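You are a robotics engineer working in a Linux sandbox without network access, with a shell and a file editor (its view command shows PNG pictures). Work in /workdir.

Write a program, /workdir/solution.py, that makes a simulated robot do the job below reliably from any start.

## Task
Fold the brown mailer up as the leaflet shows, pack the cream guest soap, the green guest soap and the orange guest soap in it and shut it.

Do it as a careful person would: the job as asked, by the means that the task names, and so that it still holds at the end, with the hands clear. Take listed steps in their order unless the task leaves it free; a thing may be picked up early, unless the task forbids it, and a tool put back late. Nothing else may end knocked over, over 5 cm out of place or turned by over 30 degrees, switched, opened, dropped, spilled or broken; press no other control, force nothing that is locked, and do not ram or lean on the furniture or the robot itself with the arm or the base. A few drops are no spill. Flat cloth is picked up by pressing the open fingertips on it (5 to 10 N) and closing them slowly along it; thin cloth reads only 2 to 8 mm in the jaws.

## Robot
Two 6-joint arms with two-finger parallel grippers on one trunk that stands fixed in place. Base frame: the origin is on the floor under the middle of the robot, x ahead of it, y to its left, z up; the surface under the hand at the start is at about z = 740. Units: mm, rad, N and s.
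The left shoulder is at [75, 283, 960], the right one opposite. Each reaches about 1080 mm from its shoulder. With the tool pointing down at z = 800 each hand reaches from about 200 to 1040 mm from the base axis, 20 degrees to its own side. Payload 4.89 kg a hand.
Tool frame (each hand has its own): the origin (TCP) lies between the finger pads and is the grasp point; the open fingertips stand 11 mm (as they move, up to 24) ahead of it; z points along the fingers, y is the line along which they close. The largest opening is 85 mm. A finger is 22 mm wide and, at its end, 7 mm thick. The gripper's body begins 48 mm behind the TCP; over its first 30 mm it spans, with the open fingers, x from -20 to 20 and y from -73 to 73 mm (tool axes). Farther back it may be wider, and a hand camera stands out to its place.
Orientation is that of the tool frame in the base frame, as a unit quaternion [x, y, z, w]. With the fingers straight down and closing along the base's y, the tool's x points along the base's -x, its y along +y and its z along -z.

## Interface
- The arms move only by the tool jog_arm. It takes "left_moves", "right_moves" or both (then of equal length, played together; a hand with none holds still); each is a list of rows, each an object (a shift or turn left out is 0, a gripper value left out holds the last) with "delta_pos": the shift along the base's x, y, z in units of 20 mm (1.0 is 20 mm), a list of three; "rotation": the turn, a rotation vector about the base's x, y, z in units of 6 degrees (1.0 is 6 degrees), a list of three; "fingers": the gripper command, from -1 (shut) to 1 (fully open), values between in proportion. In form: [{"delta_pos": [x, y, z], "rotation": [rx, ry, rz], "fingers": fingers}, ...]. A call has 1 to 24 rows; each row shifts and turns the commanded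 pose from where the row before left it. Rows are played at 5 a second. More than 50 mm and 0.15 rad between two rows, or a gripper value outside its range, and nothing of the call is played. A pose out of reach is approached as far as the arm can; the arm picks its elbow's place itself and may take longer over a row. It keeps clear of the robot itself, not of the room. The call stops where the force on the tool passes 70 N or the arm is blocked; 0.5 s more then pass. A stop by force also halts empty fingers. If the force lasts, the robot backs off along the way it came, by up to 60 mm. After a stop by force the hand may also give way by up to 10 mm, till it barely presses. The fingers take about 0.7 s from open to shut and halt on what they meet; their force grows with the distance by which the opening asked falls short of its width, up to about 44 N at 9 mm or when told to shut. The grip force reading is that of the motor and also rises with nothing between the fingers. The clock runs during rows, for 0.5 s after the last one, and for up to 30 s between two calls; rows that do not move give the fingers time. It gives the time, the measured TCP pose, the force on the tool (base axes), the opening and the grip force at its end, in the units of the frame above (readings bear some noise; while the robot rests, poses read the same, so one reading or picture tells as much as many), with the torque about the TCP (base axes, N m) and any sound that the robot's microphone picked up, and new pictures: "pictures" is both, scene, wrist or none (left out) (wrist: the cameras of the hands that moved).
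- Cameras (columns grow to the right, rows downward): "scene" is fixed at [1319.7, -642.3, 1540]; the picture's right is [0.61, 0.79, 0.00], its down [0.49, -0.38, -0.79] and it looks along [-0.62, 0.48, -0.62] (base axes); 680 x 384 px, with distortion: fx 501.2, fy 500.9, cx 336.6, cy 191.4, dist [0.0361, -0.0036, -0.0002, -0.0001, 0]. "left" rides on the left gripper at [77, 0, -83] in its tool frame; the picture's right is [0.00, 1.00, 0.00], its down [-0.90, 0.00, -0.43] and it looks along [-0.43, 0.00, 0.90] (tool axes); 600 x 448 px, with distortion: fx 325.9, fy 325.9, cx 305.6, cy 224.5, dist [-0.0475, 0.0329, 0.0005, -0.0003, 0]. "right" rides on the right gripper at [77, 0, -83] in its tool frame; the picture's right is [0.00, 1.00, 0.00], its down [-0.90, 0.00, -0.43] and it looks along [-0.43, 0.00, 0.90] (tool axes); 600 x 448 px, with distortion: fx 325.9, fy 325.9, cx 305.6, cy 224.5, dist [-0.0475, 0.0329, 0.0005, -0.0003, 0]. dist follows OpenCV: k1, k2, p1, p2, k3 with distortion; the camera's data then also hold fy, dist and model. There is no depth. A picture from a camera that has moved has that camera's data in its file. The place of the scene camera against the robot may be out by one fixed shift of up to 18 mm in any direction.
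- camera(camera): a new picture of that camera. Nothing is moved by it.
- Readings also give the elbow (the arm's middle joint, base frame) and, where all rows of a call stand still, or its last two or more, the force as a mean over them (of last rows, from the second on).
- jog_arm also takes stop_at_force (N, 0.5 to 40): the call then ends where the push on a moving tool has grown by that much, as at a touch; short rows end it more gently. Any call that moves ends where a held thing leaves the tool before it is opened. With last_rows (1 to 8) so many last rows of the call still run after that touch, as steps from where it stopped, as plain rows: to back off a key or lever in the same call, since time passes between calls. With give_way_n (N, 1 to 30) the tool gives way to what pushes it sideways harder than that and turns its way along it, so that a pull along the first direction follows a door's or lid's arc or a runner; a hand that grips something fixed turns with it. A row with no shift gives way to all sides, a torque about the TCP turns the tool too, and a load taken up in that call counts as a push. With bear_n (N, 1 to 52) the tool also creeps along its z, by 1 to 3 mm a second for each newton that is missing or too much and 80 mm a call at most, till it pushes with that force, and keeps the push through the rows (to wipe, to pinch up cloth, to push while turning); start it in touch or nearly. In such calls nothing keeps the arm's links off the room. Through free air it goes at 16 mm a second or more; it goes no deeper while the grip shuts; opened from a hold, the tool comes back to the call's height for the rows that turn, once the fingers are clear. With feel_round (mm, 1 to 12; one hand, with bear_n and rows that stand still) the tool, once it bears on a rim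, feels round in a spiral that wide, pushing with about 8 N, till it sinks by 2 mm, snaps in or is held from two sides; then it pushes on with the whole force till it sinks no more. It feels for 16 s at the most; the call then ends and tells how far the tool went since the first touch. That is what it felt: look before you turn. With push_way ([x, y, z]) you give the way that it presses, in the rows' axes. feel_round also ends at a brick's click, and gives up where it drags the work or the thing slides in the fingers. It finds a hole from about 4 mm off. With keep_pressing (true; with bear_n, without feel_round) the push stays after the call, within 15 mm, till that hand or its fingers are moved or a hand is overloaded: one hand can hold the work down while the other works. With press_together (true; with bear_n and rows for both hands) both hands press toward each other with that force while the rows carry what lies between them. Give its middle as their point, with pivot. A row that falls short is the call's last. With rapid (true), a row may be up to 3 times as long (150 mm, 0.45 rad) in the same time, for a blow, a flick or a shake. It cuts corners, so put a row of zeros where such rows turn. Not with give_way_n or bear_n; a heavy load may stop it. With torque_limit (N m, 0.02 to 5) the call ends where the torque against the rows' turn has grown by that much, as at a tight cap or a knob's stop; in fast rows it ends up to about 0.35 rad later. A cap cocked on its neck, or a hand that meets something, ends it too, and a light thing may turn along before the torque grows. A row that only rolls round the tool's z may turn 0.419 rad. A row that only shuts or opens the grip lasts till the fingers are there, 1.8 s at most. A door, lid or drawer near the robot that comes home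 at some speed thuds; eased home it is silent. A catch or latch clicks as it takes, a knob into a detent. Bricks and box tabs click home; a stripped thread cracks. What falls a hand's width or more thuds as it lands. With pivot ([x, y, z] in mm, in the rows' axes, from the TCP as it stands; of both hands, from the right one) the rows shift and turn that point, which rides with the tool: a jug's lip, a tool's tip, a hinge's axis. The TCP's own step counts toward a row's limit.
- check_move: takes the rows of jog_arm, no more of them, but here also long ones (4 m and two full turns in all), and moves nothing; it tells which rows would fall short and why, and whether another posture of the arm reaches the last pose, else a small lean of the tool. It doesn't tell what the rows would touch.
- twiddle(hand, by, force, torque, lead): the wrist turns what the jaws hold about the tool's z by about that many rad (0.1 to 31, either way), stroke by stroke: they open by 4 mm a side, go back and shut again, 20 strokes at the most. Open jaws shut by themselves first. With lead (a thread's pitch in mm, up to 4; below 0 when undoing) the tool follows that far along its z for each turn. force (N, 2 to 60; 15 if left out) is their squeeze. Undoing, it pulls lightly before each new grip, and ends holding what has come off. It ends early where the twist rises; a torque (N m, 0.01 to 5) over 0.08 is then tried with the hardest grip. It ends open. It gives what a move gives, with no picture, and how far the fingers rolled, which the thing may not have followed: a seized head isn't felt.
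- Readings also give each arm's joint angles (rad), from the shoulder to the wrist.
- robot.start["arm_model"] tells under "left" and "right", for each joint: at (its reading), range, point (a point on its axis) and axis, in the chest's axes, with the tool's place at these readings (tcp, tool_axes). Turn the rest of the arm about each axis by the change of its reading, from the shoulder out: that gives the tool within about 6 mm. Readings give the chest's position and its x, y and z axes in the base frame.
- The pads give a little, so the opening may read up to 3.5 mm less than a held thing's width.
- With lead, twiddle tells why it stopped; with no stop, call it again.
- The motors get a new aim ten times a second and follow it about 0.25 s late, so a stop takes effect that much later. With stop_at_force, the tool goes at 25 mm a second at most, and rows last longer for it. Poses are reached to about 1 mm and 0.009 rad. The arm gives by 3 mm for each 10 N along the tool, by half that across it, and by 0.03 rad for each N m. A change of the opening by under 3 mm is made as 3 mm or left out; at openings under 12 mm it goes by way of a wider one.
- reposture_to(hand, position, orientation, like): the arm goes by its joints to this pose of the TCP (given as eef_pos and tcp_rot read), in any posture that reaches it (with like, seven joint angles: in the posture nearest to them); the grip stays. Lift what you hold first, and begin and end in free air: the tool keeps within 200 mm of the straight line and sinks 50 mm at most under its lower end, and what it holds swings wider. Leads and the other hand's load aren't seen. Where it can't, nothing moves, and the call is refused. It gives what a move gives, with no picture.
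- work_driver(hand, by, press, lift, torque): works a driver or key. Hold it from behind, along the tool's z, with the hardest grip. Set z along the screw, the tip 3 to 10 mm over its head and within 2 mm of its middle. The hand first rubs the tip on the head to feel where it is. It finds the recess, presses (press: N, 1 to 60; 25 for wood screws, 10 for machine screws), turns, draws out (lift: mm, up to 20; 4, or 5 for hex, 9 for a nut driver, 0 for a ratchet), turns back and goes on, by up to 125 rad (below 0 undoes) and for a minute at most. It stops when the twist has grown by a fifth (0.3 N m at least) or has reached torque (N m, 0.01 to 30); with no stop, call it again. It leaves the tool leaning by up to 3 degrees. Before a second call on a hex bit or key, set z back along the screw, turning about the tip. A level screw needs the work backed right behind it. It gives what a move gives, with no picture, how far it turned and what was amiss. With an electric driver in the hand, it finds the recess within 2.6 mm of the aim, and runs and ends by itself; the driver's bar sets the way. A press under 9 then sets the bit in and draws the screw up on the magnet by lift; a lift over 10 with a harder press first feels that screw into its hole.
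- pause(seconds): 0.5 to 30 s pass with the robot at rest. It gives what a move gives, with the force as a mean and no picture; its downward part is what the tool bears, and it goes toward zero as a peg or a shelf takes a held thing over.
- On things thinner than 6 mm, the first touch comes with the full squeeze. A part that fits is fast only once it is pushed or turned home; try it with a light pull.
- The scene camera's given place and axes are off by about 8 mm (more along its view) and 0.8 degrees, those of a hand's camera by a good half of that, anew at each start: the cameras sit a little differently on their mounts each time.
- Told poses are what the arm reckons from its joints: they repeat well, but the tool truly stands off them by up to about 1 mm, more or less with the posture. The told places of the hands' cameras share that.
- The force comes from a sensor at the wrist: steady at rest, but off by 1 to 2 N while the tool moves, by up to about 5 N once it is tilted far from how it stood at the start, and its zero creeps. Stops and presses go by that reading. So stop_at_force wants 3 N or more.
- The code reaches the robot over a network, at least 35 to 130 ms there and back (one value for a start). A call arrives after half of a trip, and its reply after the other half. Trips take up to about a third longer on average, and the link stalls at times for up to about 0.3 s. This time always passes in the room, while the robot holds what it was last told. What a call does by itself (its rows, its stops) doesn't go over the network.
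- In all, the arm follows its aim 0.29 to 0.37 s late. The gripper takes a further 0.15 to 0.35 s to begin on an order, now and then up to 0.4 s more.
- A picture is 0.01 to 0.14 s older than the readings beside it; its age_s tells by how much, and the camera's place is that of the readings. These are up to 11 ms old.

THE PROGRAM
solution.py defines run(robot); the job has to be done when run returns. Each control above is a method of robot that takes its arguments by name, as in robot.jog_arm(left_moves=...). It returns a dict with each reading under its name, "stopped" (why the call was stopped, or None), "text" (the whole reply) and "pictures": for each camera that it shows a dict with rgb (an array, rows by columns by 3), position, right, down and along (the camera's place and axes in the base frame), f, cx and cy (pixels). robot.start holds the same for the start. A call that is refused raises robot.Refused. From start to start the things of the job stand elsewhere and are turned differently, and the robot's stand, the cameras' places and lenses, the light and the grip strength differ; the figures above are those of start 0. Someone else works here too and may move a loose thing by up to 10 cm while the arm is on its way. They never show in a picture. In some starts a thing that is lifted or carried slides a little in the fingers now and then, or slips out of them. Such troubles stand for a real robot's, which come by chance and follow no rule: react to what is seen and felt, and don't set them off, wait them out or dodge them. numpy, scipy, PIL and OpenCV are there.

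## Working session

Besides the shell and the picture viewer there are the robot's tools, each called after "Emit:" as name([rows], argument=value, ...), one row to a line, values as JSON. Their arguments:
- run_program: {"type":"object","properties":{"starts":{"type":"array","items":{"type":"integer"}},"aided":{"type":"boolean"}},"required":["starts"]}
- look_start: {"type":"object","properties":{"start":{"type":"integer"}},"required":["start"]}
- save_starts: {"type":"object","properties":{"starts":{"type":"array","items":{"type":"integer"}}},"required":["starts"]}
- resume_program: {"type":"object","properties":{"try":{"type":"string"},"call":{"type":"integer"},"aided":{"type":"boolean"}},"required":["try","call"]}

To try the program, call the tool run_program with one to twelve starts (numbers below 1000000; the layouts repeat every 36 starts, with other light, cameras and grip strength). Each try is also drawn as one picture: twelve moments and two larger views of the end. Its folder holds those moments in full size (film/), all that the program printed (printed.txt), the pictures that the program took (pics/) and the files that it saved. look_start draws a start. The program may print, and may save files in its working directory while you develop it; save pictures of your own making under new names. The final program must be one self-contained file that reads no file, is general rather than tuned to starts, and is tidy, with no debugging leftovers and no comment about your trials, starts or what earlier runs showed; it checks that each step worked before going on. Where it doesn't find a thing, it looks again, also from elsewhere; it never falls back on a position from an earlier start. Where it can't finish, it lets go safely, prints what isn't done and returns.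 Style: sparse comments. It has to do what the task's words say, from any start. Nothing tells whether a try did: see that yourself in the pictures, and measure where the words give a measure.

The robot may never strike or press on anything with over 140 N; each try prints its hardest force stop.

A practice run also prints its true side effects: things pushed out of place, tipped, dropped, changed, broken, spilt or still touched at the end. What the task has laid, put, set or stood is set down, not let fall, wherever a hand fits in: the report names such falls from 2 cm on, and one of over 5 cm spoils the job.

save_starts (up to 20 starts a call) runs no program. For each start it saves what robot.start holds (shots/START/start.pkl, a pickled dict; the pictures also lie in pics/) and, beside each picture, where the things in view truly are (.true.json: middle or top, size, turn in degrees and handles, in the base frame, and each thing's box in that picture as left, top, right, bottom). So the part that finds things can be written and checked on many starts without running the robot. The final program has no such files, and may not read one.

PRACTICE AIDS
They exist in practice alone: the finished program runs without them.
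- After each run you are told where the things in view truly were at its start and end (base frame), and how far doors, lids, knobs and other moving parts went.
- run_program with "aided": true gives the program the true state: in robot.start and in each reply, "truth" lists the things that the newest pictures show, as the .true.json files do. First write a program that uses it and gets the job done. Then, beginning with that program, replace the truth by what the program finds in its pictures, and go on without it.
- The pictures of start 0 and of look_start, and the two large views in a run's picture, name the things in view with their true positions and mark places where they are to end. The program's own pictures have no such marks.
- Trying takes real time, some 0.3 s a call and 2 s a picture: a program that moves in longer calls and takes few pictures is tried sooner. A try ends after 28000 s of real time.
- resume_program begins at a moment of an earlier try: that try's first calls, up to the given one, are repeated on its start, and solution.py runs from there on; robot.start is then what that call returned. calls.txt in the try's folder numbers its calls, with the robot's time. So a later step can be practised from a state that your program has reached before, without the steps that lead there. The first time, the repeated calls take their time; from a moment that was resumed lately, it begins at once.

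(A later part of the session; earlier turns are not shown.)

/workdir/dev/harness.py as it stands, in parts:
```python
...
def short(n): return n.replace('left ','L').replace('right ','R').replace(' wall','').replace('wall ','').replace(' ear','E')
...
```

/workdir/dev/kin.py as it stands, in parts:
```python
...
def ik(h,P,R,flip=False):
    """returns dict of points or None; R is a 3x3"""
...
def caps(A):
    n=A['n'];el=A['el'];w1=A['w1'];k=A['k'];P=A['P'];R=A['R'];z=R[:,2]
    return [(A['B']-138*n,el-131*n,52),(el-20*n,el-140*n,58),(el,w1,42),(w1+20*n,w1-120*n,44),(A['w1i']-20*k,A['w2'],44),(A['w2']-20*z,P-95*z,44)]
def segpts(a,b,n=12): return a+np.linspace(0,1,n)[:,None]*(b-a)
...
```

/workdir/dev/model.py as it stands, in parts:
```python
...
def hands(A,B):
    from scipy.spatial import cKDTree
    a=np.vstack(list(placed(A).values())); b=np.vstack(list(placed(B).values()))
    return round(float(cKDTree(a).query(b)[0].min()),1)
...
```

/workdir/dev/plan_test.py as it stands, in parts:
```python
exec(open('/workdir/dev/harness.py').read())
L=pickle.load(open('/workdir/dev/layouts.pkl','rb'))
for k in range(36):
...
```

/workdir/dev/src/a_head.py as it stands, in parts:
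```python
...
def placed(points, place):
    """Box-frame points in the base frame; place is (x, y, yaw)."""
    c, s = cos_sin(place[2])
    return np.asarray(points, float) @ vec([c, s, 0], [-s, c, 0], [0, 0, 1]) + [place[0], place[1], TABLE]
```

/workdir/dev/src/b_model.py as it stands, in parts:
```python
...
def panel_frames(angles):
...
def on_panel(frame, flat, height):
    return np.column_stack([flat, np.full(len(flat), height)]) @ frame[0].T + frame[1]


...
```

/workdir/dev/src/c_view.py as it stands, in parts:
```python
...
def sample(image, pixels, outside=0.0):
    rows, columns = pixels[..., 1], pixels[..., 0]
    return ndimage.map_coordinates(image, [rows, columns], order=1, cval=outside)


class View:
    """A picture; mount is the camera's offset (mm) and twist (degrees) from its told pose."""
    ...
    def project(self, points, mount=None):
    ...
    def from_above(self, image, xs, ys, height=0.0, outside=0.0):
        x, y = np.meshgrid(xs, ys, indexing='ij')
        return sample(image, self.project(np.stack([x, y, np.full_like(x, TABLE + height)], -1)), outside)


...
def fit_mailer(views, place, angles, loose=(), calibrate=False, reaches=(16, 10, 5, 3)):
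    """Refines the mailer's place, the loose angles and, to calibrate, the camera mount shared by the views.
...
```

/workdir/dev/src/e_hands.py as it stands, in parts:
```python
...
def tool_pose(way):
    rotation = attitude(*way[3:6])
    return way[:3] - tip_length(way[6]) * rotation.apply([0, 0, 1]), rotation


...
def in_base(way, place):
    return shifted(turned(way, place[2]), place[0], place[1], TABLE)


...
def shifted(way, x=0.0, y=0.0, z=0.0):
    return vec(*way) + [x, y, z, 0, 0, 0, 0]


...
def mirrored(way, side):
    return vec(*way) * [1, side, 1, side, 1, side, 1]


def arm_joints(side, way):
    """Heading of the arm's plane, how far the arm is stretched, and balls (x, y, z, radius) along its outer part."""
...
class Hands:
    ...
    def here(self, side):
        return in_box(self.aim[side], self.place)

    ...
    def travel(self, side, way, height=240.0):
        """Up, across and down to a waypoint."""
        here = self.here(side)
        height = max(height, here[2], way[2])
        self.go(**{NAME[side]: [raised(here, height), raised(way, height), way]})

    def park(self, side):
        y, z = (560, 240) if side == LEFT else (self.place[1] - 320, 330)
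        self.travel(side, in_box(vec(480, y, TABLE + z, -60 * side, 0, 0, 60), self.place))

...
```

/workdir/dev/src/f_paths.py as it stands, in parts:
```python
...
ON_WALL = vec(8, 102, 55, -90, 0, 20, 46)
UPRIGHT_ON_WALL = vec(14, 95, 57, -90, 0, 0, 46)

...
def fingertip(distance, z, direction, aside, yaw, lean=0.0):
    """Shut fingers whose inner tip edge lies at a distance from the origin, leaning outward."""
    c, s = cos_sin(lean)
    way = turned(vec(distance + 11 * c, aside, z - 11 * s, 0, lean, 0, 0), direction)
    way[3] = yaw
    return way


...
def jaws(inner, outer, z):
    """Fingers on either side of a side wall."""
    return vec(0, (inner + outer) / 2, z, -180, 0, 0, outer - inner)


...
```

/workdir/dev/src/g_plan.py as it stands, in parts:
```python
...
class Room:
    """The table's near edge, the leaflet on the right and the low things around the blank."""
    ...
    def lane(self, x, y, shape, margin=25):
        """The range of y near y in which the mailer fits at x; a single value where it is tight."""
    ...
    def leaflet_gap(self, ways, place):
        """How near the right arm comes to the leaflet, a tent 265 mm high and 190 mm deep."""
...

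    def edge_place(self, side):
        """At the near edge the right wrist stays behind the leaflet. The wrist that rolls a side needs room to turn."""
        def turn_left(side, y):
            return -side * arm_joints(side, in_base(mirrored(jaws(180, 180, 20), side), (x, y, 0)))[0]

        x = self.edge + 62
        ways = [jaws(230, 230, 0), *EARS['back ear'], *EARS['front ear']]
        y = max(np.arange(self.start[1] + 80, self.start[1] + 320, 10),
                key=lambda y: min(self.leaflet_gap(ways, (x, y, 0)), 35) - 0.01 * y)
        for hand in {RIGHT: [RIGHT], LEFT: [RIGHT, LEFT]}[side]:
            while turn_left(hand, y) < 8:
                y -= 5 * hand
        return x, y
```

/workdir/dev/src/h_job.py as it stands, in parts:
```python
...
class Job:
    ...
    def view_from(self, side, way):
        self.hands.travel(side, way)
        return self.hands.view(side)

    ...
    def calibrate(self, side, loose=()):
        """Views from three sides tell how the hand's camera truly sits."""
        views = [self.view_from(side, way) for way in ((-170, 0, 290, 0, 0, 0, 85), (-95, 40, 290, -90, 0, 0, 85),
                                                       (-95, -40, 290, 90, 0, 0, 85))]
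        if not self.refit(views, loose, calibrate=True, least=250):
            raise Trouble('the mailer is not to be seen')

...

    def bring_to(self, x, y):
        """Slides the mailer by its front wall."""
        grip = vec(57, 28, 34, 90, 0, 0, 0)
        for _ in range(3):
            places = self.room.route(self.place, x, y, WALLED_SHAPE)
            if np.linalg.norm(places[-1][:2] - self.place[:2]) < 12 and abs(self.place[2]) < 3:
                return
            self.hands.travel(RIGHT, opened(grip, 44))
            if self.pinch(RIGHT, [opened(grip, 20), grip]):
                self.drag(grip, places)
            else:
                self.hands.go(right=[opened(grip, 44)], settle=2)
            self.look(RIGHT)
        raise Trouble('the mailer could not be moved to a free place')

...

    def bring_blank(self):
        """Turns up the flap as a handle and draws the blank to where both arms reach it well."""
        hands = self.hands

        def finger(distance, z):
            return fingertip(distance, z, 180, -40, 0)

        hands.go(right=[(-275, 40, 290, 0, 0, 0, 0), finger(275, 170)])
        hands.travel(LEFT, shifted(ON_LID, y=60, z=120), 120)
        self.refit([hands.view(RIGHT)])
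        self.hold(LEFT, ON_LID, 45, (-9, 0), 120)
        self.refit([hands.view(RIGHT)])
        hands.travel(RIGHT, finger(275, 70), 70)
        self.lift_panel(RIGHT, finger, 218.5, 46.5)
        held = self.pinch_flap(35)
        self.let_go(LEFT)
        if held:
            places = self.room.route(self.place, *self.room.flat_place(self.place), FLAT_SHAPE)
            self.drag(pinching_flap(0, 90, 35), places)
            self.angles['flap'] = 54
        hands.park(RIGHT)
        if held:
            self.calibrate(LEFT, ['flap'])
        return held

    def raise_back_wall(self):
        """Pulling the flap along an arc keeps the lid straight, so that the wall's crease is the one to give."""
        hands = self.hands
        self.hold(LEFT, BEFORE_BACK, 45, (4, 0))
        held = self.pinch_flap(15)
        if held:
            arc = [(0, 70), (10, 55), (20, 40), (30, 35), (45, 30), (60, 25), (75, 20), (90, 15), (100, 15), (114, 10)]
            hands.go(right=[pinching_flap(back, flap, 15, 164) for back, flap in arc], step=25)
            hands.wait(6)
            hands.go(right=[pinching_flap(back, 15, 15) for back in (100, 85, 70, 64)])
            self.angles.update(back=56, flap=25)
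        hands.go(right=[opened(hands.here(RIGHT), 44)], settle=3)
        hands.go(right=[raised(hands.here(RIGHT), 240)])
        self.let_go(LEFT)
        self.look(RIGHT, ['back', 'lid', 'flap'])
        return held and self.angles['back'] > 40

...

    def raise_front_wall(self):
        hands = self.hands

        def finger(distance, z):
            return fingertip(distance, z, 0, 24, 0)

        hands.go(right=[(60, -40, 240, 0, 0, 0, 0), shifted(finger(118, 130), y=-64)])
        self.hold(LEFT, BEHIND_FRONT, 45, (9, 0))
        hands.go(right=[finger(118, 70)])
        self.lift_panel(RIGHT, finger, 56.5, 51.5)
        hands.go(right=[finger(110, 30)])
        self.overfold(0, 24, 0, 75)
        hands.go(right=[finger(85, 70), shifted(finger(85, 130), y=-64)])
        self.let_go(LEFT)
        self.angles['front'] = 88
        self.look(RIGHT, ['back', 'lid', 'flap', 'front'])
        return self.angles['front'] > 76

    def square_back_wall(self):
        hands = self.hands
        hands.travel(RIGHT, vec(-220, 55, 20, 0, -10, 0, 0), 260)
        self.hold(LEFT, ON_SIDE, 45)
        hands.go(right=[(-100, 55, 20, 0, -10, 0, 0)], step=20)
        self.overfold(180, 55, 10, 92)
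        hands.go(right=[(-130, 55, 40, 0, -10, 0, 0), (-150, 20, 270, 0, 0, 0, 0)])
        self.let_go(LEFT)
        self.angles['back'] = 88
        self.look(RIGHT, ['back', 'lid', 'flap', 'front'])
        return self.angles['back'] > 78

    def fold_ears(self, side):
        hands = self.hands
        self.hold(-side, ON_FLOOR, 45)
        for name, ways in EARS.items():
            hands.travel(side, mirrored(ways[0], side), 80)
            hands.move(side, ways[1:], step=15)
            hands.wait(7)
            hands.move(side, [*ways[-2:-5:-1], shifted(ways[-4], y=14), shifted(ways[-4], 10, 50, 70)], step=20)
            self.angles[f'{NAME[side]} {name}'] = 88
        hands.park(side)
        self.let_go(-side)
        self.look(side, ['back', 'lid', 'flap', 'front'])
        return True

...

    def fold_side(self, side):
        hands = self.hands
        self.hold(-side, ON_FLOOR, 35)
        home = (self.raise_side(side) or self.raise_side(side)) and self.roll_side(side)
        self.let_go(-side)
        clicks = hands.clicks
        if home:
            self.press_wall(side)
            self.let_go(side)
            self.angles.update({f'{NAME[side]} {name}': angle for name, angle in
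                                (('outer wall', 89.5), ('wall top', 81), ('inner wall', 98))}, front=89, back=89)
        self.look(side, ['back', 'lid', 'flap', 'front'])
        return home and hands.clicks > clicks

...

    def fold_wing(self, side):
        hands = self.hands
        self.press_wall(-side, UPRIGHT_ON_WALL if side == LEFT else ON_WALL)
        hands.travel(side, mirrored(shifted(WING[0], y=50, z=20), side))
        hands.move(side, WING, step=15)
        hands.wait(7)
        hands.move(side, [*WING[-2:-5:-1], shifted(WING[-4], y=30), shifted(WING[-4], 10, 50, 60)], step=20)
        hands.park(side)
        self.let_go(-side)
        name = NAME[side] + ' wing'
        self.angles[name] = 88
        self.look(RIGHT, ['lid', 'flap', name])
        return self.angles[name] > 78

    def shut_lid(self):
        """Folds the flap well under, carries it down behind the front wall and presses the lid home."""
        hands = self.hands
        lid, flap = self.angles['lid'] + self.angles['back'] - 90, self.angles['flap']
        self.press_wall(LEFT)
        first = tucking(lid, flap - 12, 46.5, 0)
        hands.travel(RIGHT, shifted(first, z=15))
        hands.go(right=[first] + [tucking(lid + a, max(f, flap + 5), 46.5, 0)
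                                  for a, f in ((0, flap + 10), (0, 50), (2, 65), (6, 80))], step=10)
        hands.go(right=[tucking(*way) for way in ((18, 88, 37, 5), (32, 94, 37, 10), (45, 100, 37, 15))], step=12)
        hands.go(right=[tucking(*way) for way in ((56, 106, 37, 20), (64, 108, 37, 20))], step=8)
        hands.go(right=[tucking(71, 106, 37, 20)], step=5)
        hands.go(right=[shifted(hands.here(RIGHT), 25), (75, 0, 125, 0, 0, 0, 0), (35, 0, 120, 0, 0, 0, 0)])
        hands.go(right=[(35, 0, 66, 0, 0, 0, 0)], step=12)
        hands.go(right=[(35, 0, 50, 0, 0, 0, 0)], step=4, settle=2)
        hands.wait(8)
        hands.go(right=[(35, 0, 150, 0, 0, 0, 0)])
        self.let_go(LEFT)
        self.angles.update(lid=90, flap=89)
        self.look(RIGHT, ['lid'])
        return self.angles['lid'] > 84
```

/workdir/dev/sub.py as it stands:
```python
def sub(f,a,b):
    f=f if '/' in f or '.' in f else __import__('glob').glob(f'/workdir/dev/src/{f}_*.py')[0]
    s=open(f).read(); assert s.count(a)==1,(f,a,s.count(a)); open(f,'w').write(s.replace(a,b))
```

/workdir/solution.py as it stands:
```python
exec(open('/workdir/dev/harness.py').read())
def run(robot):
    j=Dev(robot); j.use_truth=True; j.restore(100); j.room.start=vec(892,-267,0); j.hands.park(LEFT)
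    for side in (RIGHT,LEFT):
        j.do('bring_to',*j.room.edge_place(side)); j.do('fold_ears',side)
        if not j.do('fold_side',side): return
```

```bash
cd /workdir; sed -n '1,/^def near/p' dev/model.py | sed -n '/def placed\|def hand\|def grip\|def sd_panel/,$p' | head -60; grep -n "^def " dev/model.py
```

```text
def sd_panel(name,F,P):
    Q=(P-F[name][:3,3])@F[name][:3,:3]
    poly=np.array(PAN[name][3],float); a=poly; b=np.roll(poly,-1,0); e=b-a
    w=Q[:,None,:2]-a; t=np.clip((w*e).sum(-1)/(e*e).sum(-1),0,1)
    d=np.linalg.norm(w-t[...,None]*e,axis=-1).min(1)
    cr=e[:,0]*w[...,1]-e[:,1]*w[...,0]; ins=(cr>=0).all(1)|(cr<=0).all(1)
    d=np.where(ins,-d,d); dz=np.abs(Q[:,2]-1.5)-1.5
    return np.hypot(np.maximum(d,0),np.maximum(dz,0))+np.minimum(np.maximum(d,dz),0)
def tiplen(w): return 11+np.sqrt(57.5**2-(w/2-5.7)**2)-44.2
def prism(poly,hx,step=2.5):
    """outline in (y,s), extruded +-hx"""
    pts=[]
    for a,b in zip(poly,poly[1:]+poly[:1]):
        n=max(2,int(np.hypot(b[0]-a[0],b[1]-a[1])/step)+1)
        for t in np.linspace(0,1,n):
            for x in np.linspace(-hx,hx,max(2,int(2*hx/step/1.5)+1)): pts.append((x,a[0]+t*(b[0]-a[0]),a[1]+t*(b[1]-a[1])))
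    return np.array(pts)
def gripper(w):
    """parts as points (x,y,s) with s from the tips backward"""
    h=w/2; L=tiplen(w); o=L+138.4   # s of the base origin
    f=(85.4-w)/85.4; a=np.radians(46*f-7.2); dy,dz=30.6+31.75*np.cos(a),54.9+31.75*np.sin(a)
    parts={}
    for sg,n in ((1,'+'),(-1,'-')):
        m=np.array([1,sg,1])
        parts['pad'+n]=prism([(h,0),(h+3.6,0),(h+7.5,2.7),(h+7.5,37),(h,37)],11,1.5)*m
        parts['back'+n]=prism([(h+7.5,8),(h+12,13),(h+14,36),(h+30,47),(h+28,57),(h+3,49)],11)*m
        parts['link'+n]=prism([(h+3,42),(h+12,42),(18,o-61),(8,o-61)],19.5,4)*m
        parts['coup'+n]=prism([(h+31,49),(dy+7,o-dz-3),(dy+5,o-dz+6),(30,o-48),(h+20,53)],13,4)*m
    th=np.linspace(0,2*np.pi,28,endpoint=False)
    parts['base']=np.array([(r*np.cos(t)*k,r*np.sin(t),s) for s,r,k in [(o-74,30,.65),(o-66,40,.7),(o-58,42,.85)]+[(s,42,.92) for s in np.arange(o-50,o,6)]+[(s,44,1) for s in np.arange(o,o+150,8)] for t in th])
    c=np.array([77,0,L+83]); al=np.array([-.43,0,-.9]); dn=np.array([-.9,0,.43])
    parts['cam']=np.array([c+dn*i+np.array([0,j,0])-al*k for i in np.linspace(-22,22,8) for j in np.linspace(-22,22,8) for k in np.linspace(0,26,4)])
    return parts
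DOWN=Rot.from_quat([0,1,0,0])
def ori(yaw,lx,ly): return Rot.from_rotvec(np.radians([-ly,lx,0]))*Rot.from_euler('z',yaw,degrees=True)*DOWN
_G={}
def placed(W):
    w=round(W[6]) if len(W)>6 else 0
    if w not in _G: _G[w]=gripper(w)
    R=ori(*W[3:6]).as_matrix()
    return {k:np.array(W[:3])+(v*[1,1,-1])@R.T for k,v in _G[w].items()}
def near(W,ang,lim=6,only=None):
4:def T(p=(0,0,0),axis=None,deg=0):
9:def mir(pts): return [(x,-y) for x,y in pts]
10:def sym(pts): return pts+mir(pts)[::-1]
11:def symx(pts): return pts+[(-x,y) for x,y in pts][::-1]
27:def frames(ang):
32:def sd_panel(name,F,P):
40:def tiplen(w): return 11+np.sqrt(57.5**2-(w/2-5.7)**2)-44.2
41:def prism(poly,hx,step=2.5):
49:def gripper(w):
66:def ori(yaw,lx,ly): return Rot.from_rotvec(np.radians([-ly,lx,0]))*Rot.from_euler('z',yaw,degrees=True)*DOWN
68:def placed(W):
73:def near(W,ang,lim=6,only=None):
80:def contact(W,ang,name,lo=0,hi=125):
86:def hands(A,B):
90:def draw(ang,Ws,path='v/model.png'):
```

```bash
cd /workdir; PYTHONPATH=dev python - <<'E'
from sub import sub
sub('h',"""        views = [self.view_from(side, way) for way in ways]
        if not self.refit(views, loose):""","""        views = [self.view_from(side, way) for way in ways]
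        self.hands.park(side)
        if not self.refit(views, loose):""")
sub('h',"""        hands.go(right=[(60, -40, 240, 0, 0, 0, 0), shifted(finger(118, 130), y=-64)])
""","""        hands.travel(RIGHT, shifted(finger(118, 130), y=-64))
""")
E
cat > dev/dry.py <<'E'
import sys; sys.path.insert(0,'/workdir/dev')
import kin, model as M
exec(open('/workdir/dev/harness.py').read())
L=pickle.load(open('/workdir/dev/layouts.pkl','rb'))
class Fake:
    start=dict(left_eef_pos=[632,349,1025],left_tcp_rot=[0,1,0,0],right_eef_pos=[626,-137,1073],right_tcp_rot=[0,1,0,0],left_grip_width=85,right_grip_width=85)
def arm(side,w):
    P,R=tool_pose(w); R=R.as_matrix(); A=kin.ik(NAME[side],P,R); z=R[:,2]
    c=kin.caps(A)+[(P-95*z,P-55*z,40),(P-83*z+77*R[:,0],P-100*z+60*R[:,0],28)]
    A['pts']=np.vstack([kin.segpts(a,b) for a,b,r in c]); A['r']=np.repeat([r for a,b,r in c],12); return A
class DryHands(Hands):
    def width(s,side): return 9.2
    def wait(s,t): pass
    def view(s,side): return None
    def hold(s,side,way,force,push=(0,0)): s.go(**{NAME[side]:[shifted(way,z=14),way]})
    def play(s,todo,carrying):
        for i in range(max(map(len,todo.values()))):
            for side,ws in todo.items(): s.aim[side]=ws[i]
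            s.job.check(list(todo)); s.job.rows+=1
        s.clicks+=1; return True
class Dry(Job):
    rows=0
    def __init__(s,k):
        super().__init__(Fake); s.hands=DryHands(Fake); s.hands.job=s; s.l=l=L[k]; s.worst={}; s.step=''
        s.hands.place=vec(*l['m'],0); s.hands.aim={LEFT:vec(632,349,1140,0,0,0,85),RIGHT:vec(626,-137,1140,0,0,0,85)}
        C=l['C']; tray=np.vstack([np.linspace(C[a],C[b],40) for a,b in((0,1),(1,3),(3,2),(2,0))])
        leaf=np.vstack([np.linspace(l['leaf']+[-d,0],l['leaf']+[-d,-250],80) for d in range(0,190,20)])
        s.room=Room(l['m'][0]-430,np.vstack([tray,leaf]),s.place)
    def refit(s,*a,**k): return True
    def pinch(s,side,ways): s.hands.go(**{NAME[side]:ways}); return True
    def note(s,what,v,info=''):
        k=(s.step,what)
        if v<s.worst.get(k,(1e9,))[0]: s.worst[k]=(v,info)
    def check(s,sides):
        h=s.hands; A={side:arm(side,h.aim[side]) for side in NAME}
        d=np.linalg.norm(A[1]['pts'][:,None]-A[-1]['pts'][None],axis=2)-A[1]['r'][:,None]-A[-1]['r'][None]
        i,j=np.unravel_index(d.argmin(),d.shape)
        s.note('arms',d.min(),f'{i//12},{j//12} L{h.here(1).round()} R{h.here(-1).round()}')
        for side in sides:
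            w=h.aim[side]; hd,st,_=arm_joints(side,w); n=NAME[side][0]; info=n+str(h.here(side).round())
            s.note('reach',817-st,info); s.note('near',st-118,info); s.note('wrist',175-abs(w[3]-hd),info)
            if side==RIGHT:
                p=A[side]['pts']; lf=s.l['leaf']; tent=np.vstack([np.linspace((f,0),(-124,265),40) for f in(0,-190)])+[lf[0],TABLE]
                s.note('leaflet',(np.hypot(cKDTree(tent).query(p[:,[0,2]])[0],np.maximum(p[:,1]-lf[1],0))-A[side]['r']).min(),info)
            if s.tall and s.angles.get('back',0)>40 and h.here(side)[2]<260:
                P=np.vstack(list(M.placed(h.here(side)).values()))[::3]; F=panel_frames(s.angles)
                for nm in ('lid','flap','left wing','right wing'):
                    g=np.array(PANELS[nm][3],float); c=g.mean(0); q=np.vstack([c+(rim(g,8)[0]-c)*f for f in(1,.75,.5,.25)])
                    s.note('touch '+nm,cKDTree(on_panel(F[nm],q,1.5)).query(P,distance_upper_bound=50)[0].min(),info)
    def do(s,name,*a):
        s.step=name+(str(a[0]) if len(a)==1 else ''); return getattr(s,name)(*a)
LIM={'arms':22,'reach':8,'near':15,'wrist':2.5,'leaflet':22}
def dry(k,flow,tall=False):
    j=Dry(k); j.tall=tall; flow(j); return j
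def report(ks,flow,tall=False):
    W={}
    for k in ks:
        j=dry(k,flow,tall)
        for key,(v,info) in j.worst.items(): W.setdefault(key,[]).append((v,k,info))
    for key,v in W.items():
        v.sort(); bad=[x[1] for x in v if x[0]<LIM.get(key[1],8)]
        if bad: print(*key,round(v[0][0]),v[0][2],'starts',bad if len(bad)<len(ks) else 'all')
    print('rows',j.rows)
def flow(j):
    j.step='calib'; j.calibrate(RIGHT)
    for s in ('bring_blank','raise_back_wall','raise_front_wall','square_back_wall'): j.do(s)
    for side in (RIGHT,LEFT):
        j.do('bring_to',*j.room.edge_place(side)); j.do('fold_ears',side); j.do('fold_side',side)
    j.angles.update(lid=1)
    j.do('fold_wing',LEFT); j.do('fold_wing',RIGHT); j.do('shut_lid')
if __name__=='__main__':
    np.set_printoptions(precision=0)
    ks=[int(a) for a in sys.argv[1:] if a.isdigit()] or range(36)
    report(ks,flow,'tall' in sys.argv)
E
time python dev/dry.py 33 1 tall
```

```text
bring_blank arms 14 6,6 L[-150.   60.   40.  -45.    0.   30.    0.] R[-218.   35.   20.   90.    0.    0.    0.] starts all
raise_back_wall touch flap 2 r[-131.   15.  165.   90.  -11.    0.   44.] starts all
raise_front_wall touch left wing 1 l[-22.  67.   0. -90. -10.  25.   0.] starts all
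raise_front_wall touch lid 5 l[-22.  67.   0. -90. -10.  25.   0.] starts all
square_back_wall touch flap 1 r[-133.   49.   78.    0.   -8.    0.    0.] starts all
square_back_wall touch lid 0 r[-87.  55.  29.   0. -10.   0.   0.] starts all
square_back_wall touch left wing 2 r[-120.   55.   20.    0.  -10.    0.    0.] starts all
bring_to touch flap 1 r[-41. 104.  34.  90.   0.   0.   0.] starts all
bring_to touch lid 1 r[-73.  76.  34.  90.   0.   0.   0.] starts all
bring_to touch left wing 0 r[-73.  76.  34.  90.   0.   0.   0.] starts all
fold_side-1 touch flap 4 r[  0. -82.  29. 180.   0.   0.  35.] starts all
fold_side-1 touch right wing 2 r[   8. -102.   53.   90.    0.  -20.   46.] starts all
fold_ears1 near -13 l[ -88.  136.   16. -110.    0.   32.    0.] starts [1]
fold_ears1 touch flap 7 r[ 16. -44. 120.  90.   7.  -6.   0.] starts all
fold_side1 wrist 2 l[   0.  185.  125. -180.    0.    0.    0.] starts [1]
fold_side1 touch flap 3 l[   0.   82.   36. -180.    0.    0.   40.] starts all
fold_side1 touch left wing 2 l[  8. 102.  39. -90.   0.  20.  46.] starts all
fold_wing1 touch flap 1 r[ 14. -95.  81.  90.   0.   0.  46.] starts all
fold_wing1 touch right wing 3 r[ 14. -95.  55.  90.   0.   0.  46.] starts all
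fold_wing1 touch lid 3 r[ 14. -95.  48.  90.   0.   0.  46.] starts all
fold_wing1 touch left wing 0 l[ -57.  120.   92. -135.    0.   32.    0.] starts all
fold_wing-1 touch left wing 5 l[  8. 102.  79. -90.   0.  20.  46.] starts all
fold_wing-1 touch right wing 1 r[ -51. -119.   92.  138.    3.  -31.    0.] starts all
shut_lid touch flap 1 r[-37.   0. 206.   0.   0.   0.   0.] starts all
shut_lid touch left wing 5 l[  8. 102.  79. -90.   0.  20.  46.] starts all
shut_lid touch lid 2 r[35.  0. 62.  0.  0.  0.  0.] starts all
rows 2109
real	0m20.347s
user	0m20.040s
sys	0m0.081s
```

```bash
cd /workdir; PYTHONPATH=dev python - <<'E'
from sub import sub
s=open('dev/src/g_plan.py').read()
s=s[:s.index("    def edge_place")]+'''    def edge_place(self, side):
        """At the near edge the right wrist stays behind the leaflet. The arm that folds a side needs room to turn."""
        def cramped(hand, y):
            rolling, folding = (arm_joints(hand, in_base(mirrored(way, hand), (x, y, 0)))
                                for way in (jaws(185, 185, 20), EARS['back ear'][0]))
            return -hand * rolling[0] < 9 or folding[1] < 140

        x = self.edge + 62
        ways = [jaws(230, 230, 0), *EARS['back ear'], *EARS['front ear']]
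        y = max(np.arange(self.start[1] + 80, self.start[1] + 320, 10),
                key=lambda y: min(self.leaflet_gap(ways, (x, y, 0)), 35) - 0.01 * y)
        for hand in {RIGHT: [RIGHT], LEFT: [RIGHT, LEFT]}[side]:
            while cramped(hand, y):
                y -= 5 * hand
        return x, y

'''
open('dev/src/g_plan.py','w').write(s)
sub('f',"vec(14, 95, 57, -90, 0, 0, 46)","vec(14, 95, 57, -90, 0, 0, 30)")
E
time python dev/dry.py
```

```text
bring_blank arms 14 6,6 L[-150.   60.   40.  -45.    0.   30.    0.] R[-218.   35.   20.   90.    0.    0.    0.] starts all
fold_ears1 leaflet -20 r[  5. -35.   0.  90.   7.  -6.   0.] starts [1, 5, 22, 35]
fold_side1 leaflet -20 r[  5. -35.   0.  90.   7.  -6.   0.] starts [1, 5, 22, 35]
fold_wing1 leaflet 9 r[ 14. -95.  41.  90.   0.   0.  30.] starts [1, 35, 13]
fold_wing-1 leaflet -2 r[ -28. -135.   92.  150.   15.  -25.    0.] starts [1, 5, 22, 35]
rows 2098
real	1m52.021s
user	1m50.073s
sys	0m0.058s
```

```bash
cd /workdir; sed -i 's/j.hands.park(LEFT)/j.hands.park(LEFT); j.hands.park(RIGHT)/' solution.py
```

```text
(no output)
```

Emit:
resume_program(try="041_start33", call=100, aided=true)

```text
start 33: the program ran to its end; ended at 605 s after 144 calls; force stops 0; side effects: none; picture: runs/047_start33/film.png
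truly, at the start (base frame, mm): brown mailer middle [892.0, -267.0, 741.0], turned 89.0 degrees; cream guest soap middle [958.0, 118.0, 755.0], turned 77.0 degrees; brown mailer inside top [888.0, -267.0, 743.0], turned 89.0 degrees; green guest soap middle [886.0, 137.0, 755.0], turned 72.0 degrees; orange guest soap middle [815.0, 156.0, 755.0], turned 76.0 degrees; brown mailer tuck flap middle [650.0, -264.0, 741.0], turned to -0.0 degrees (shut 90.0, open 0.0); brown mailer lid middle [728.0, -265.0, 741.0], turned to -0.0 degrees (shut 90.0, open 0.0); brown mailer left lid wing middle [725.0, -372.0, 741.0], turned to 0.0 degrees (shut 90.0, open 0.0); guest soap tray middle [886.0, 137.0, 746.0], turned 75.0 degrees; brown mailer right lid wing middle [728.0, -159.0, 741.0], turned to 0.0 degrees (shut 90.0, open 0.0); brown mailer back wall middle [809.0, -266.0, 741.0], turned to -0.0 degrees (shut 90.0, open 0.0); brown mailer left back ear middle [809.0, -386.0, 741.0], turned to 0.0 degrees (shut 90.0, open 0.0); brown mailer right back ear middle [812.0, -147.0, 741.0], turned to 0.0 degrees (shut 90.0, open 0.0)
truly, at the end (base frame, mm): brown mailer middle [525.0, -26.0, 741.0], turned 92.0 degrees; cream guest soap middle [958.0, 118.0, 755.0], turned 77.0 degrees; brown mailer inside top [521.0, -26.0, 743.0], turned 92.0 degrees; green guest soap middle [886.0, 137.0, 755.0], turned 72.0 degrees; orange guest soap middle [815.0, 156.0, 755.0], turned 76.0 degrees; brown mailer left lid wing middle [468.0, -134.0, 851.0], turned to 0.1 degrees (shut 90.0, open 0.0); brown mailer tuck flap middle [475.0, -27.0, 924.0], turned to 30.0 degrees (shut 90.0, open 0.0); brown mailer left wall top middle [527.0, -121.0, 795.0], turned to 81.3 degrees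 (shut 90.0, open 0.0); brown mailer left outer wall middle [527.0, -125.0, 768.0], turned to 89.5 degrees (shut 90.0, open 0.0); brown mailer left inner wall middle [527.0, -118.0, 770.0], turned to 97.9 degrees (shut 90.0, open 0.0); brown mailer lid middle [466.0, -28.0, 849.0], turned to -1.3 degrees (shut 90.0, open 0.0); brown mailer back wall middle [468.0, -28.0, 768.0], turned to 89.2 degrees (shut 90.0, open 0.0)
truly, parts that move: brown mailer tuck flap turns from 90 (shut) to 0 (open) degrees: -0 at the start, -0 to 30 on the way, 30 at the end; brown mailer lid turns from 90 (shut) to 0 (open) degrees: -0 at the start, -1.3 to 1.2 on the way, -1.3 at the end; brown mailer left lid wing turns from 90 (shut) to 0 (open) degrees: 0 at the start, 0 to 0.1 on the way, 0.1 at the end; brown mailer right lid wing turns from 90 (shut) to 0 (open) degrees: 0 at the start, -0.9 to 0 on the way, -0.7 at the end; brown mailer back wall turns from 90 (shut) to 0 (open) degrees: -0 at the start, -0 to 89.2 on the way, 89.2 at the end; brown mailer left back ear turns from 90 (shut) to 0 (open) degrees: 0 at the start, -11.8 to 151.1 on the way, 89.5 at the end; brown mailer right back ear turns from 90 (shut) to 0 (open) degrees: 0 at the start, -11.8 to 152.3 on the way, 89.5 at the end; brown mailer right inner wall turns from 90 (shut) to 0 (open) degrees: 0.5 at the start, 0.4 to 109.9 on the way, 98.1 at the end
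restored 100 0.1
  #112 True moved [ 0. -1.  0.] err [0.1 1.7 0.3] | back=83 
bring_to(np.float64(526.0), np.float64(-22.0)) -> None #112 t=260
  #132 True moved [0. 0. 0.] err [-0.2  1.2  0.1] back=84(+1) lid=1(-2) flap=25(+15) front=81(-2) | RbackE=89 RfrontE=85 
fold_ears(-1,) -> True #132 t=324
  #178 True moved [0. 0. 0.] err [0.5 1.5 0.3] back=88(+1) lid=0(-2) flap=25(+2) front=88(-1) | Router=90 Rtop=81 Rinner=98 RfrontE=90 
fold_side(-1,) -> True #178 t=432
bring_to(np.float64(526.0), np.float64(-22.0)) -> None #178 t=432
  #198 True moved [1. 0. 0.] err [-0.3  0.5  0. ] back=89(+2) lid=0(-3) flap=25(+3) front=89(-0) | LbackE=90 LfrontE=89 
fold_ears(1,) -> True #198 t=496
  #244 True moved [-2. -3.  2.] err [-12.2  -0.3  -0.3] back=89(+13) lid=-1(-13) flap=30(-1) front=89(-15) | Louter=90 Ltop=81 Linner=98 
fold_side(1,) -> True #244 t=605
```

```bash
cd /workdir; ls runs/047_start33/pics; cat > dev/mont.py <<'E'
import sys,cv2,numpy as np
def mont(ims,out,cols=3,scale=1):
    ims=[cv2.imread(i) if isinstance(i,str) else i for i in ims]
    h=max(i.shape[0] for i in ims); w=max(i.shape[1] for i in ims); rows=-(-len(ims)//cols)
    M=np.zeros((rows*h,cols*w,3),np.uint8)
    for k,i in enumerate(ims): M[k//cols*h:k//cols*h+i.shape[0],k%cols*w:k%cols*w+i.shape[1]]=i
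    cv2.imwrite(out,cv2.resize(M,None,fx=scale,fy=scale,interpolation=cv2.INTER_AREA))
if __name__=='__main__': mont(sys.argv[3:],sys.argv[1],int(sys.argv[2]))
E
python dev/mont.py v/m1.png 3 $(ls runs/047_start33/pics/*.png | sed -n '3,6p;9,10p')
```

```text
131_right.json
131_right.png
141_right.json
141_right.png
144_right.json
144_right.png
165_right.json
165_right.png
167_right.json
167_right.png
216_right.json
216_right.png
218_right.json
218_right.png
239_left.json
239_left.png
241_left.json
241_left.png
288_left.json
288_left.png
290_left.json
290_left.png
```

View /workdir/v/m1.png

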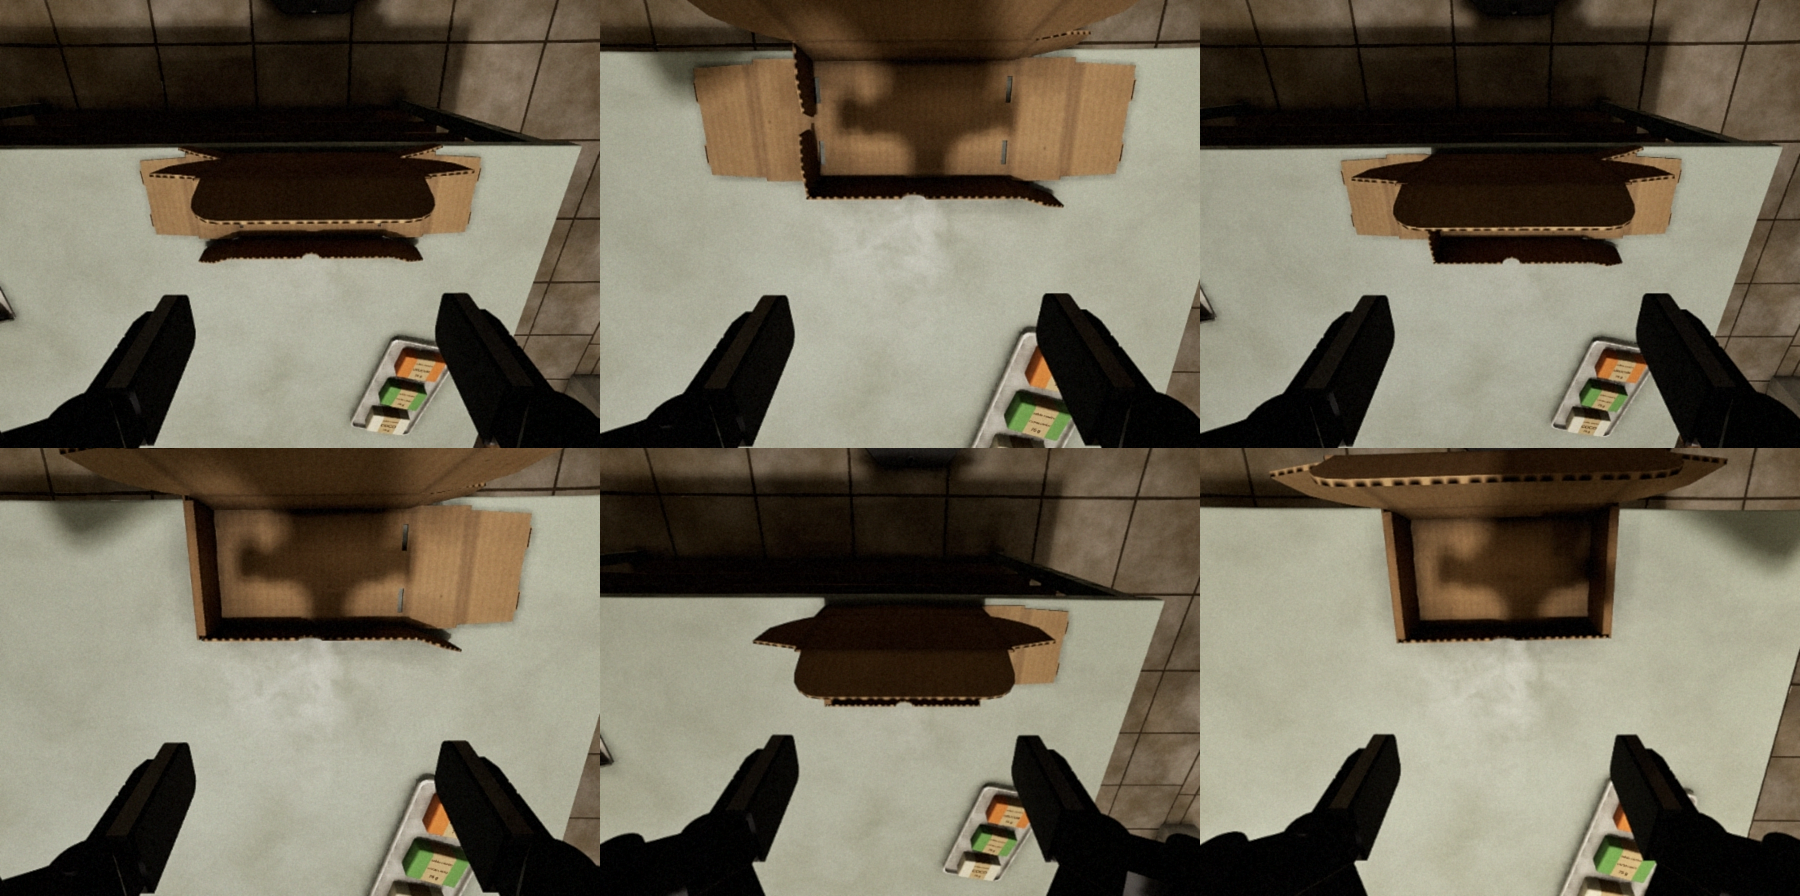

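```bash
cd /workdir; PYTHONPATH=dev python - <<'E'
from sub import sub
sub('c',"""        self.lit = (light > 0.16 * np.percentile(light, 90)).astype(np.float32)
""","""        bright = light > 0.16 * np.percentile(light, 90)
        self.table = np.percentile(self.brown[bright], 25)
        self.lit = (bright | (self.brown > self.table + 0.08)).astype(np.float32)
        self.detail = np.abs(self.grey - cv2.GaussianBlur(self.grey, (0, 0), 1.4))
""")
sub('c',"""        best = drop[:, 6:-6].argmax(1) + 6
        before, peak, after = (drop[np.arange(len(best)), best + i] for i in (-1, 0, 1))
        good = free & (peak > 0.03) & (peak >= before) & (peak >= after) & (before * after > 0)
""","""        best = drop[:, 6:-6].argmax(1) + 6
        good = free & (drop[np.arange(len(best)), best] > 0.03)
        rise = ndimage.gaussian_filter1d(sample(view.rgb[..., 2], line), 2.0, axis=1, order=1)
        best = np.where(np.abs(np.arange(len(steps)) - best[:, None] - 1) <= 4, rise, 0)[:, 1:-1].argmax(1) + 1
        before, peak, after = (rise[np.arange(len(best)), best + i] for i in (-1, 0, 1))
        good &= (peak > 1) & (peak >= before) & (peak >= after)
""")
sub('d',"""    level = np.percentile(view.brown[view.lit > 0], 25)
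    card = np.clip((view.brown - level - 0.08) / 0.04, -1, 1) * view.lit
""","""    card = np.clip((view.brown - view.table - 0.08) / 0.04, -1, 1) * view.lit
""")
sub('d',"""        detail = np.abs(view.grey - cv2.GaussianBlur(view.grey, (0, 0), 1.4))
        sharp |= view.from_above(detail * ~hand, xs, ys) > 0.04
""","""        sharp |= view.from_above(view.detail * ~hand, xs, ys) > 0.04
""")
sub('h',"ABOVE = vec(63, 0, 240, 0, 8, 0, 85)","ABOVE = vec(50, 0, 255, 0, 16, 0, 85)")
E
cat >> dev/src/c_view.py <<'E'

def edge_angle(views, place, angles, name, candidates):
    """The angle at which a panel's cut edge lies best on the fluting that shows in the views."""
    flat = rim(PANELS[name][3], 3)[0]
    crease, axis = PANELS[name][1:3]
    flat = flat[np.abs((flat - crease) @ [axis[1], axis[0]]) > 12]
    flutes = [cv2.GaussianBlur(np.minimum(view.detail, 0.15), (0, 0), 1.2) for view in views]
    scores = []
    for angle in candidates:
        points = placed(on_panel(panel_frames({**angles, name: angle})[name], flat, CARD / 2), place)
        scores.append(sum(sample(image, view.project(points)).mean() for view, image in zip(views, flutes)))
    return candidates[np.argmax(scores)], np.array(scores)

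E
cat > dev/fit_test.py <<'E'
exec(open('/workdir/dev/harness.py').read())
def entries(pats):
    for p in pats:
        for f in sorted(glob.glob(f'/workdir/dev/data/{p}*.pkl')):
            for e in pickle.load(open(f,'rb')):
                if e['place'] is not None: e['V']=[View(d,m.copy()) for d,m in e['views']]; yield e
if __name__=='__main__':
  for e in entries(sys.argv[1:]):
    V=e['V']; T=e['angles']
    p,a,pts=fit_mailer(V,e['place0'],e['angles0'],e['loose'],e['cal'])
    print(e['step'][:22],len(pts),p-e['place'],*[f'{short(k)}={T.get(k,0):.0f}({a.get(k,0)-T.get(k,0):+.0f})' for k in e['loose']])
    if a.get('back',0)>75:
        o=[]
        for n in [f'{s} {w} ear' for s in('left','right') for w in('front','back')]+['flap','left wing','right wing']:
            b,sc=edge_angle(V,p,a,n,np.arange(-30,130,3)); o.append(f'{short(n)} {T.get(n,0):.0f}:{b} ({sc.max()/np.median(sc):.1f})')
        print('     ',*o)
E
ls -la dev/data | tail -8; python dev/fit_test.py $(ls dev/data | grep '^1[0-9]*_' | tail -1 | cut -c1-10) $(ls dev/data | grep '^1[0-9]*_' | sed -n '1,2p' | cut -c1-10)
```

```text
total 26820
drwxr-xr-x 2 agent agent    4096 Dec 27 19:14 .
drwxr-xr-x 7 agent agent    4096 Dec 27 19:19 ..
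-rw-r--r-- 1 agent agent 4036070 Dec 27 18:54 1798397663_3934.pkl
-rw-r--r-- 1 agent agent 8879025 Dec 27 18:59 1798397765_3988.pkl
-rw-r--r-- 1 agent agent 4843400 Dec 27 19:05 1798398201_4185.pkl
-rw-r--r-- 1 agent agent 1614769 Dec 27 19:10 1798398605_4328.pkl
-rw-r--r-- 1 agent agent 8072261 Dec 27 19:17 1798398852_4435.pkl
bring_to(np.float64(52 140 [-1.6  1.7  0.2]
      LfrontE -18:-18 (2.5) LbackE -12:-6 (3.1) RfrontE -18:-18 (2.7) RbackE -12:-15 (3.2) flap 25:60 (2.2) Lwing -1:-15 (1.7) Rwing 0:-12 (1.7)
fold_ears(-1,) 165 [-0.1  1.4  0.1] back=84(+16) lid=1(-32) flap=25(-0) front=81(+1)
      LfrontE -18:-18 (2.8) LbackE -12:-12 (2.9) RfrontE 85:87 (2.4) RbackE 89:-15 (2.5) flap 25:84 (2.3) Lwing -1:9 (2.6) Rwing 0:9 (2.2)
fold_side(-1,) 181 [0.  1.4 0.2] back=88(+1) lid=0(-1) flap=25(-2) front=88(+1)
      LfrontE -18:-21 (4.1) LbackE -12:-9 (2.9) RfrontE 90:99 (1.9) RbackE 90:-12 (1.8) flap 25:30 (1.5) Lwing -1:0 (2.6) Rwing 0:0 (2.7)
fold_ears(1,) 198 [-1.   0.2 -0. ] back=89(+0) lid=0(+0) flap=25(-1) front=89(+1)
      LfrontE 89:90 (2.3) LbackE 90:-15 (1.8) RfrontE 90:99 (2.1) RbackE 90:-12 (1.6) flap 25:24 (3.6) Lwing -1:0 (3.2) Rwing 0:0 (3.3)
fold_side(1,) 226 [-0.2 -0.1 -0.6] back=89(-1) lid=-1(+1) flap=30(-3) front=89(+2)
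      LfrontE 90:33 (1.7) LbackE 90:-6 (2.1) RfrontE 90:99 (2.1) RbackE 90:18 (1.7) flap 30:30 (2.7) Lwing -1:0 (3.3) Rwing 0:0 (3.6)
survey() 528 [0.2 0.6 0.3]
bring_blank() 126 [-1.5  1.3  0.3]
bring_blank() 101 [-1.2  0.7  0.2]
bring_blank() 127 [-1.3  1.2  0.3]
bring_blank() 101 [-1.4  1.4  0.2]
bring_blank() 411 [-1.5 -0.1 -0.5] flap=52(+1)
raise_back_wall() 267 [ 0.8  1.2 -0.1] back=56(-1) lid=1(+1) flap=24(+1)
raise_front_wall() 220 [1.  0.7 0.5] back=55(-2) lid=1(+2) flap=24(+0) front=88(+2)
square_back_wall() 157 [-0.2  0.8  0.5] back=87(+1) lid=1(-2) flap=25(+3) front=88(+0)
      LfrontE -18:-18 (4.6) LbackE -12:-9 (3.3) RfrontE -18:-18 (3.8) RbackE -12:-9 (2.4) flap 25:27 (1.9) Lwing -1:0 (3.5) Rwing 0:0 (3.3)
```

```bash
cd /workdir; cat > dev/plan_test.py <<'E'
import sys; sys.path.insert(0,'/workdir/dev')
from dry import *
def side_ways(side):
    w=[EARS['back ear'][i] for i in(0,2,4)]+[EARS['front ear'][i] for i in(0,3)]+[jaws(185,185,20),jaws(80,80,20),fingertip(218,0,90,0,-90),ON_WALL]
    return [(side,x) for x in w]+[(-side,ON_FLOOR)]
FIN=[(s,w) for s in (1,-1) for w in (shifted(WING[0],y=50,z=20),WING[0],WING[2],shifted(WING[3],y=30))]+[(LEFT,ON_WALL),(RIGHT,UPRIGHT_ON_WALL),(LEFT,vec(0,53,16,-180,8,-12,50)),(LEFT,vec(0,-53,16,-180,8,12,50))]
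def margins(r,ways,pl):
    m=[99,99,99]
    for s,w in ways:
        b=in_base(mirrored(w,s),pl); h,st,_=arm_joints(s,b); m[0]=min(m[0],st-118); m[1]=min(m[1],(175-abs(b[3]-h))*5)
    m[2]=r.leaflet_gap([w for s,w in ways if s==RIGHT],pl); return m
for k in (1,5,22,35,13,0,14):
    j=Dry(k); r=j.room
    for nm,ways in (('R',side_ways(-1)),('L',side_ways(1)),('F',FIN)):
        o=[]
        for dx in (50,62,90,120,160):
            x=r.edge+dx; c=[]
            for y in np.arange(-100,300,10):
                lo,hi=r.lane(x,r.start[1],WALLED_SHAPE if nm!='F' else [(-62,62,100)],12)
                if lo<=y<=hi: m=margins(r,ways,(x,y,0)); c.append((min(m),y,np.round(m).astype(int).tolist()))
            o.append(f'{dx}:{max(c)[1]}{max(c)[2]}' if c else f'{dx}:-')
        print(k,nm,*o)
E
python dev/plan_test.py
```

```text
1 R 50:290[99, 99, 84] 62:290[99, 99, 83] 90:290[99, 99, 79] 120:290[99, 99, 74] 160:290[99, 99, 71]
1 L 50:10[-4, 55, 4] 62:10[7, 52, 4] 90:30[26, 32, 31] 120:20[61, 35, 35] 160:0[99, 42, 38]
1 F 50:40[35, 99, 33] 62:60[40, 99, 41] 90:50[65, 99, 35] 120:40[94, 99, 24] 160:50[99, 99, 14]
5 R 50:290[99, 99, 90] 62:290[99, 99, 87] 90:290[99, 99, 82] 120:290[99, 99, 81] 160:290[99, 99, 74]
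5 L 50:-50[37, 98, 12] 62:10[7, 52, 11] 90:30[26, 32, 24] 120:30[57, 28, 29] 160:20[99, 29, 36]
5 F 50:30[38, 99, 44] 62:40[44, 99, 42] 90:60[63, 99, 45] 120:50[91, 99, 36] 160:200[99, 22, 23]
22 R 50:290[99, 99, 99] 62:290[99, 99, 95] 90:290[99, 99, 89] 120:290[99, 99, 85] 160:290[99, 99, 81]
22 L 50:-50[37, 98, 27] 62:-50[47, 95, 17] 90:30[26, 32, 29] 120:30[57, 28, 29] 160:20[99, 29, 31]
22 F 50:20[41, 99, 47] 62:30[47, 99, 49] 90:60[63, 99, 52] 120:60[89, 99, 40] 160:40[99, 99, 32]
35 R 50:290[99, 99, 66] 62:290[99, 99, 64] 90:290[99, 99, 63] 120:290[99, 99, 58] 160:290[99, 99, 54]
35 L 50:40[33, 23, 16] 62:40[45, 21, 16] 90:40[74, 18, 22] 120:30[99, 22, 26] 160:10[99, 29, 29]
35 F 50:80[68, 95, 44] 62:80[78, 96, 39] 90:70[99, 99, 33] 120:60[99, 99, 22] 160:70[99, 87, 13]
13 R 50:290[99, 99, 134] 62:290[99, 99, 130] 90:290[99, 99, 124] 120:290[99, 99, 120] 160:290[99, 99, 117]
13 L 50:-30[22, 84, 16] 62:-20[25, 74, 25] 90:0[40, 54, 49] 120:-10[74, 55, 50] 160:-20[99, 54, 59]
13 F 50:10[45, 99, 48] 62:20[51, 99, 50] 90:10[75, 99, 42] 120:160[85, 39, 34] 160:190[99, 28, 22]
0 R 50:290[99, 99, 81] 62:290[99, 99, 78] 90:130[99, 99, -7] 120:-40[99, 15, -42] 160:-20[99, 24, -41]
0 L 50:40[33, 23, 30] 62:40[45, 21, 28] 90:30[77, 25, 20] 120:-20[99, 52, -16] 160:-20[99, 46, 8]
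0 F 50:70[69, 99, 54] 62:70[80, 99, 49] 90:60[99, 99, 39] 120:50[99, 99, 34] 160:60[99, 91, 15]
14 R 50:290[99, 99, 238] 62:290[99, 99, 236] 90:290[99, 99, 231] 120:- 160:-
14 L 50:-80[99, 99, 103] 62:-80[99, 99, 97] 90:-70[99, 87, 91] 120:- 160:-
14 F 50:0[85, 99, 116] 62:0[95, 99, 106] 90:-50[99, 99, 98] 120:-60[99, 99, 78] 160:-80[99, 99, 53]
```

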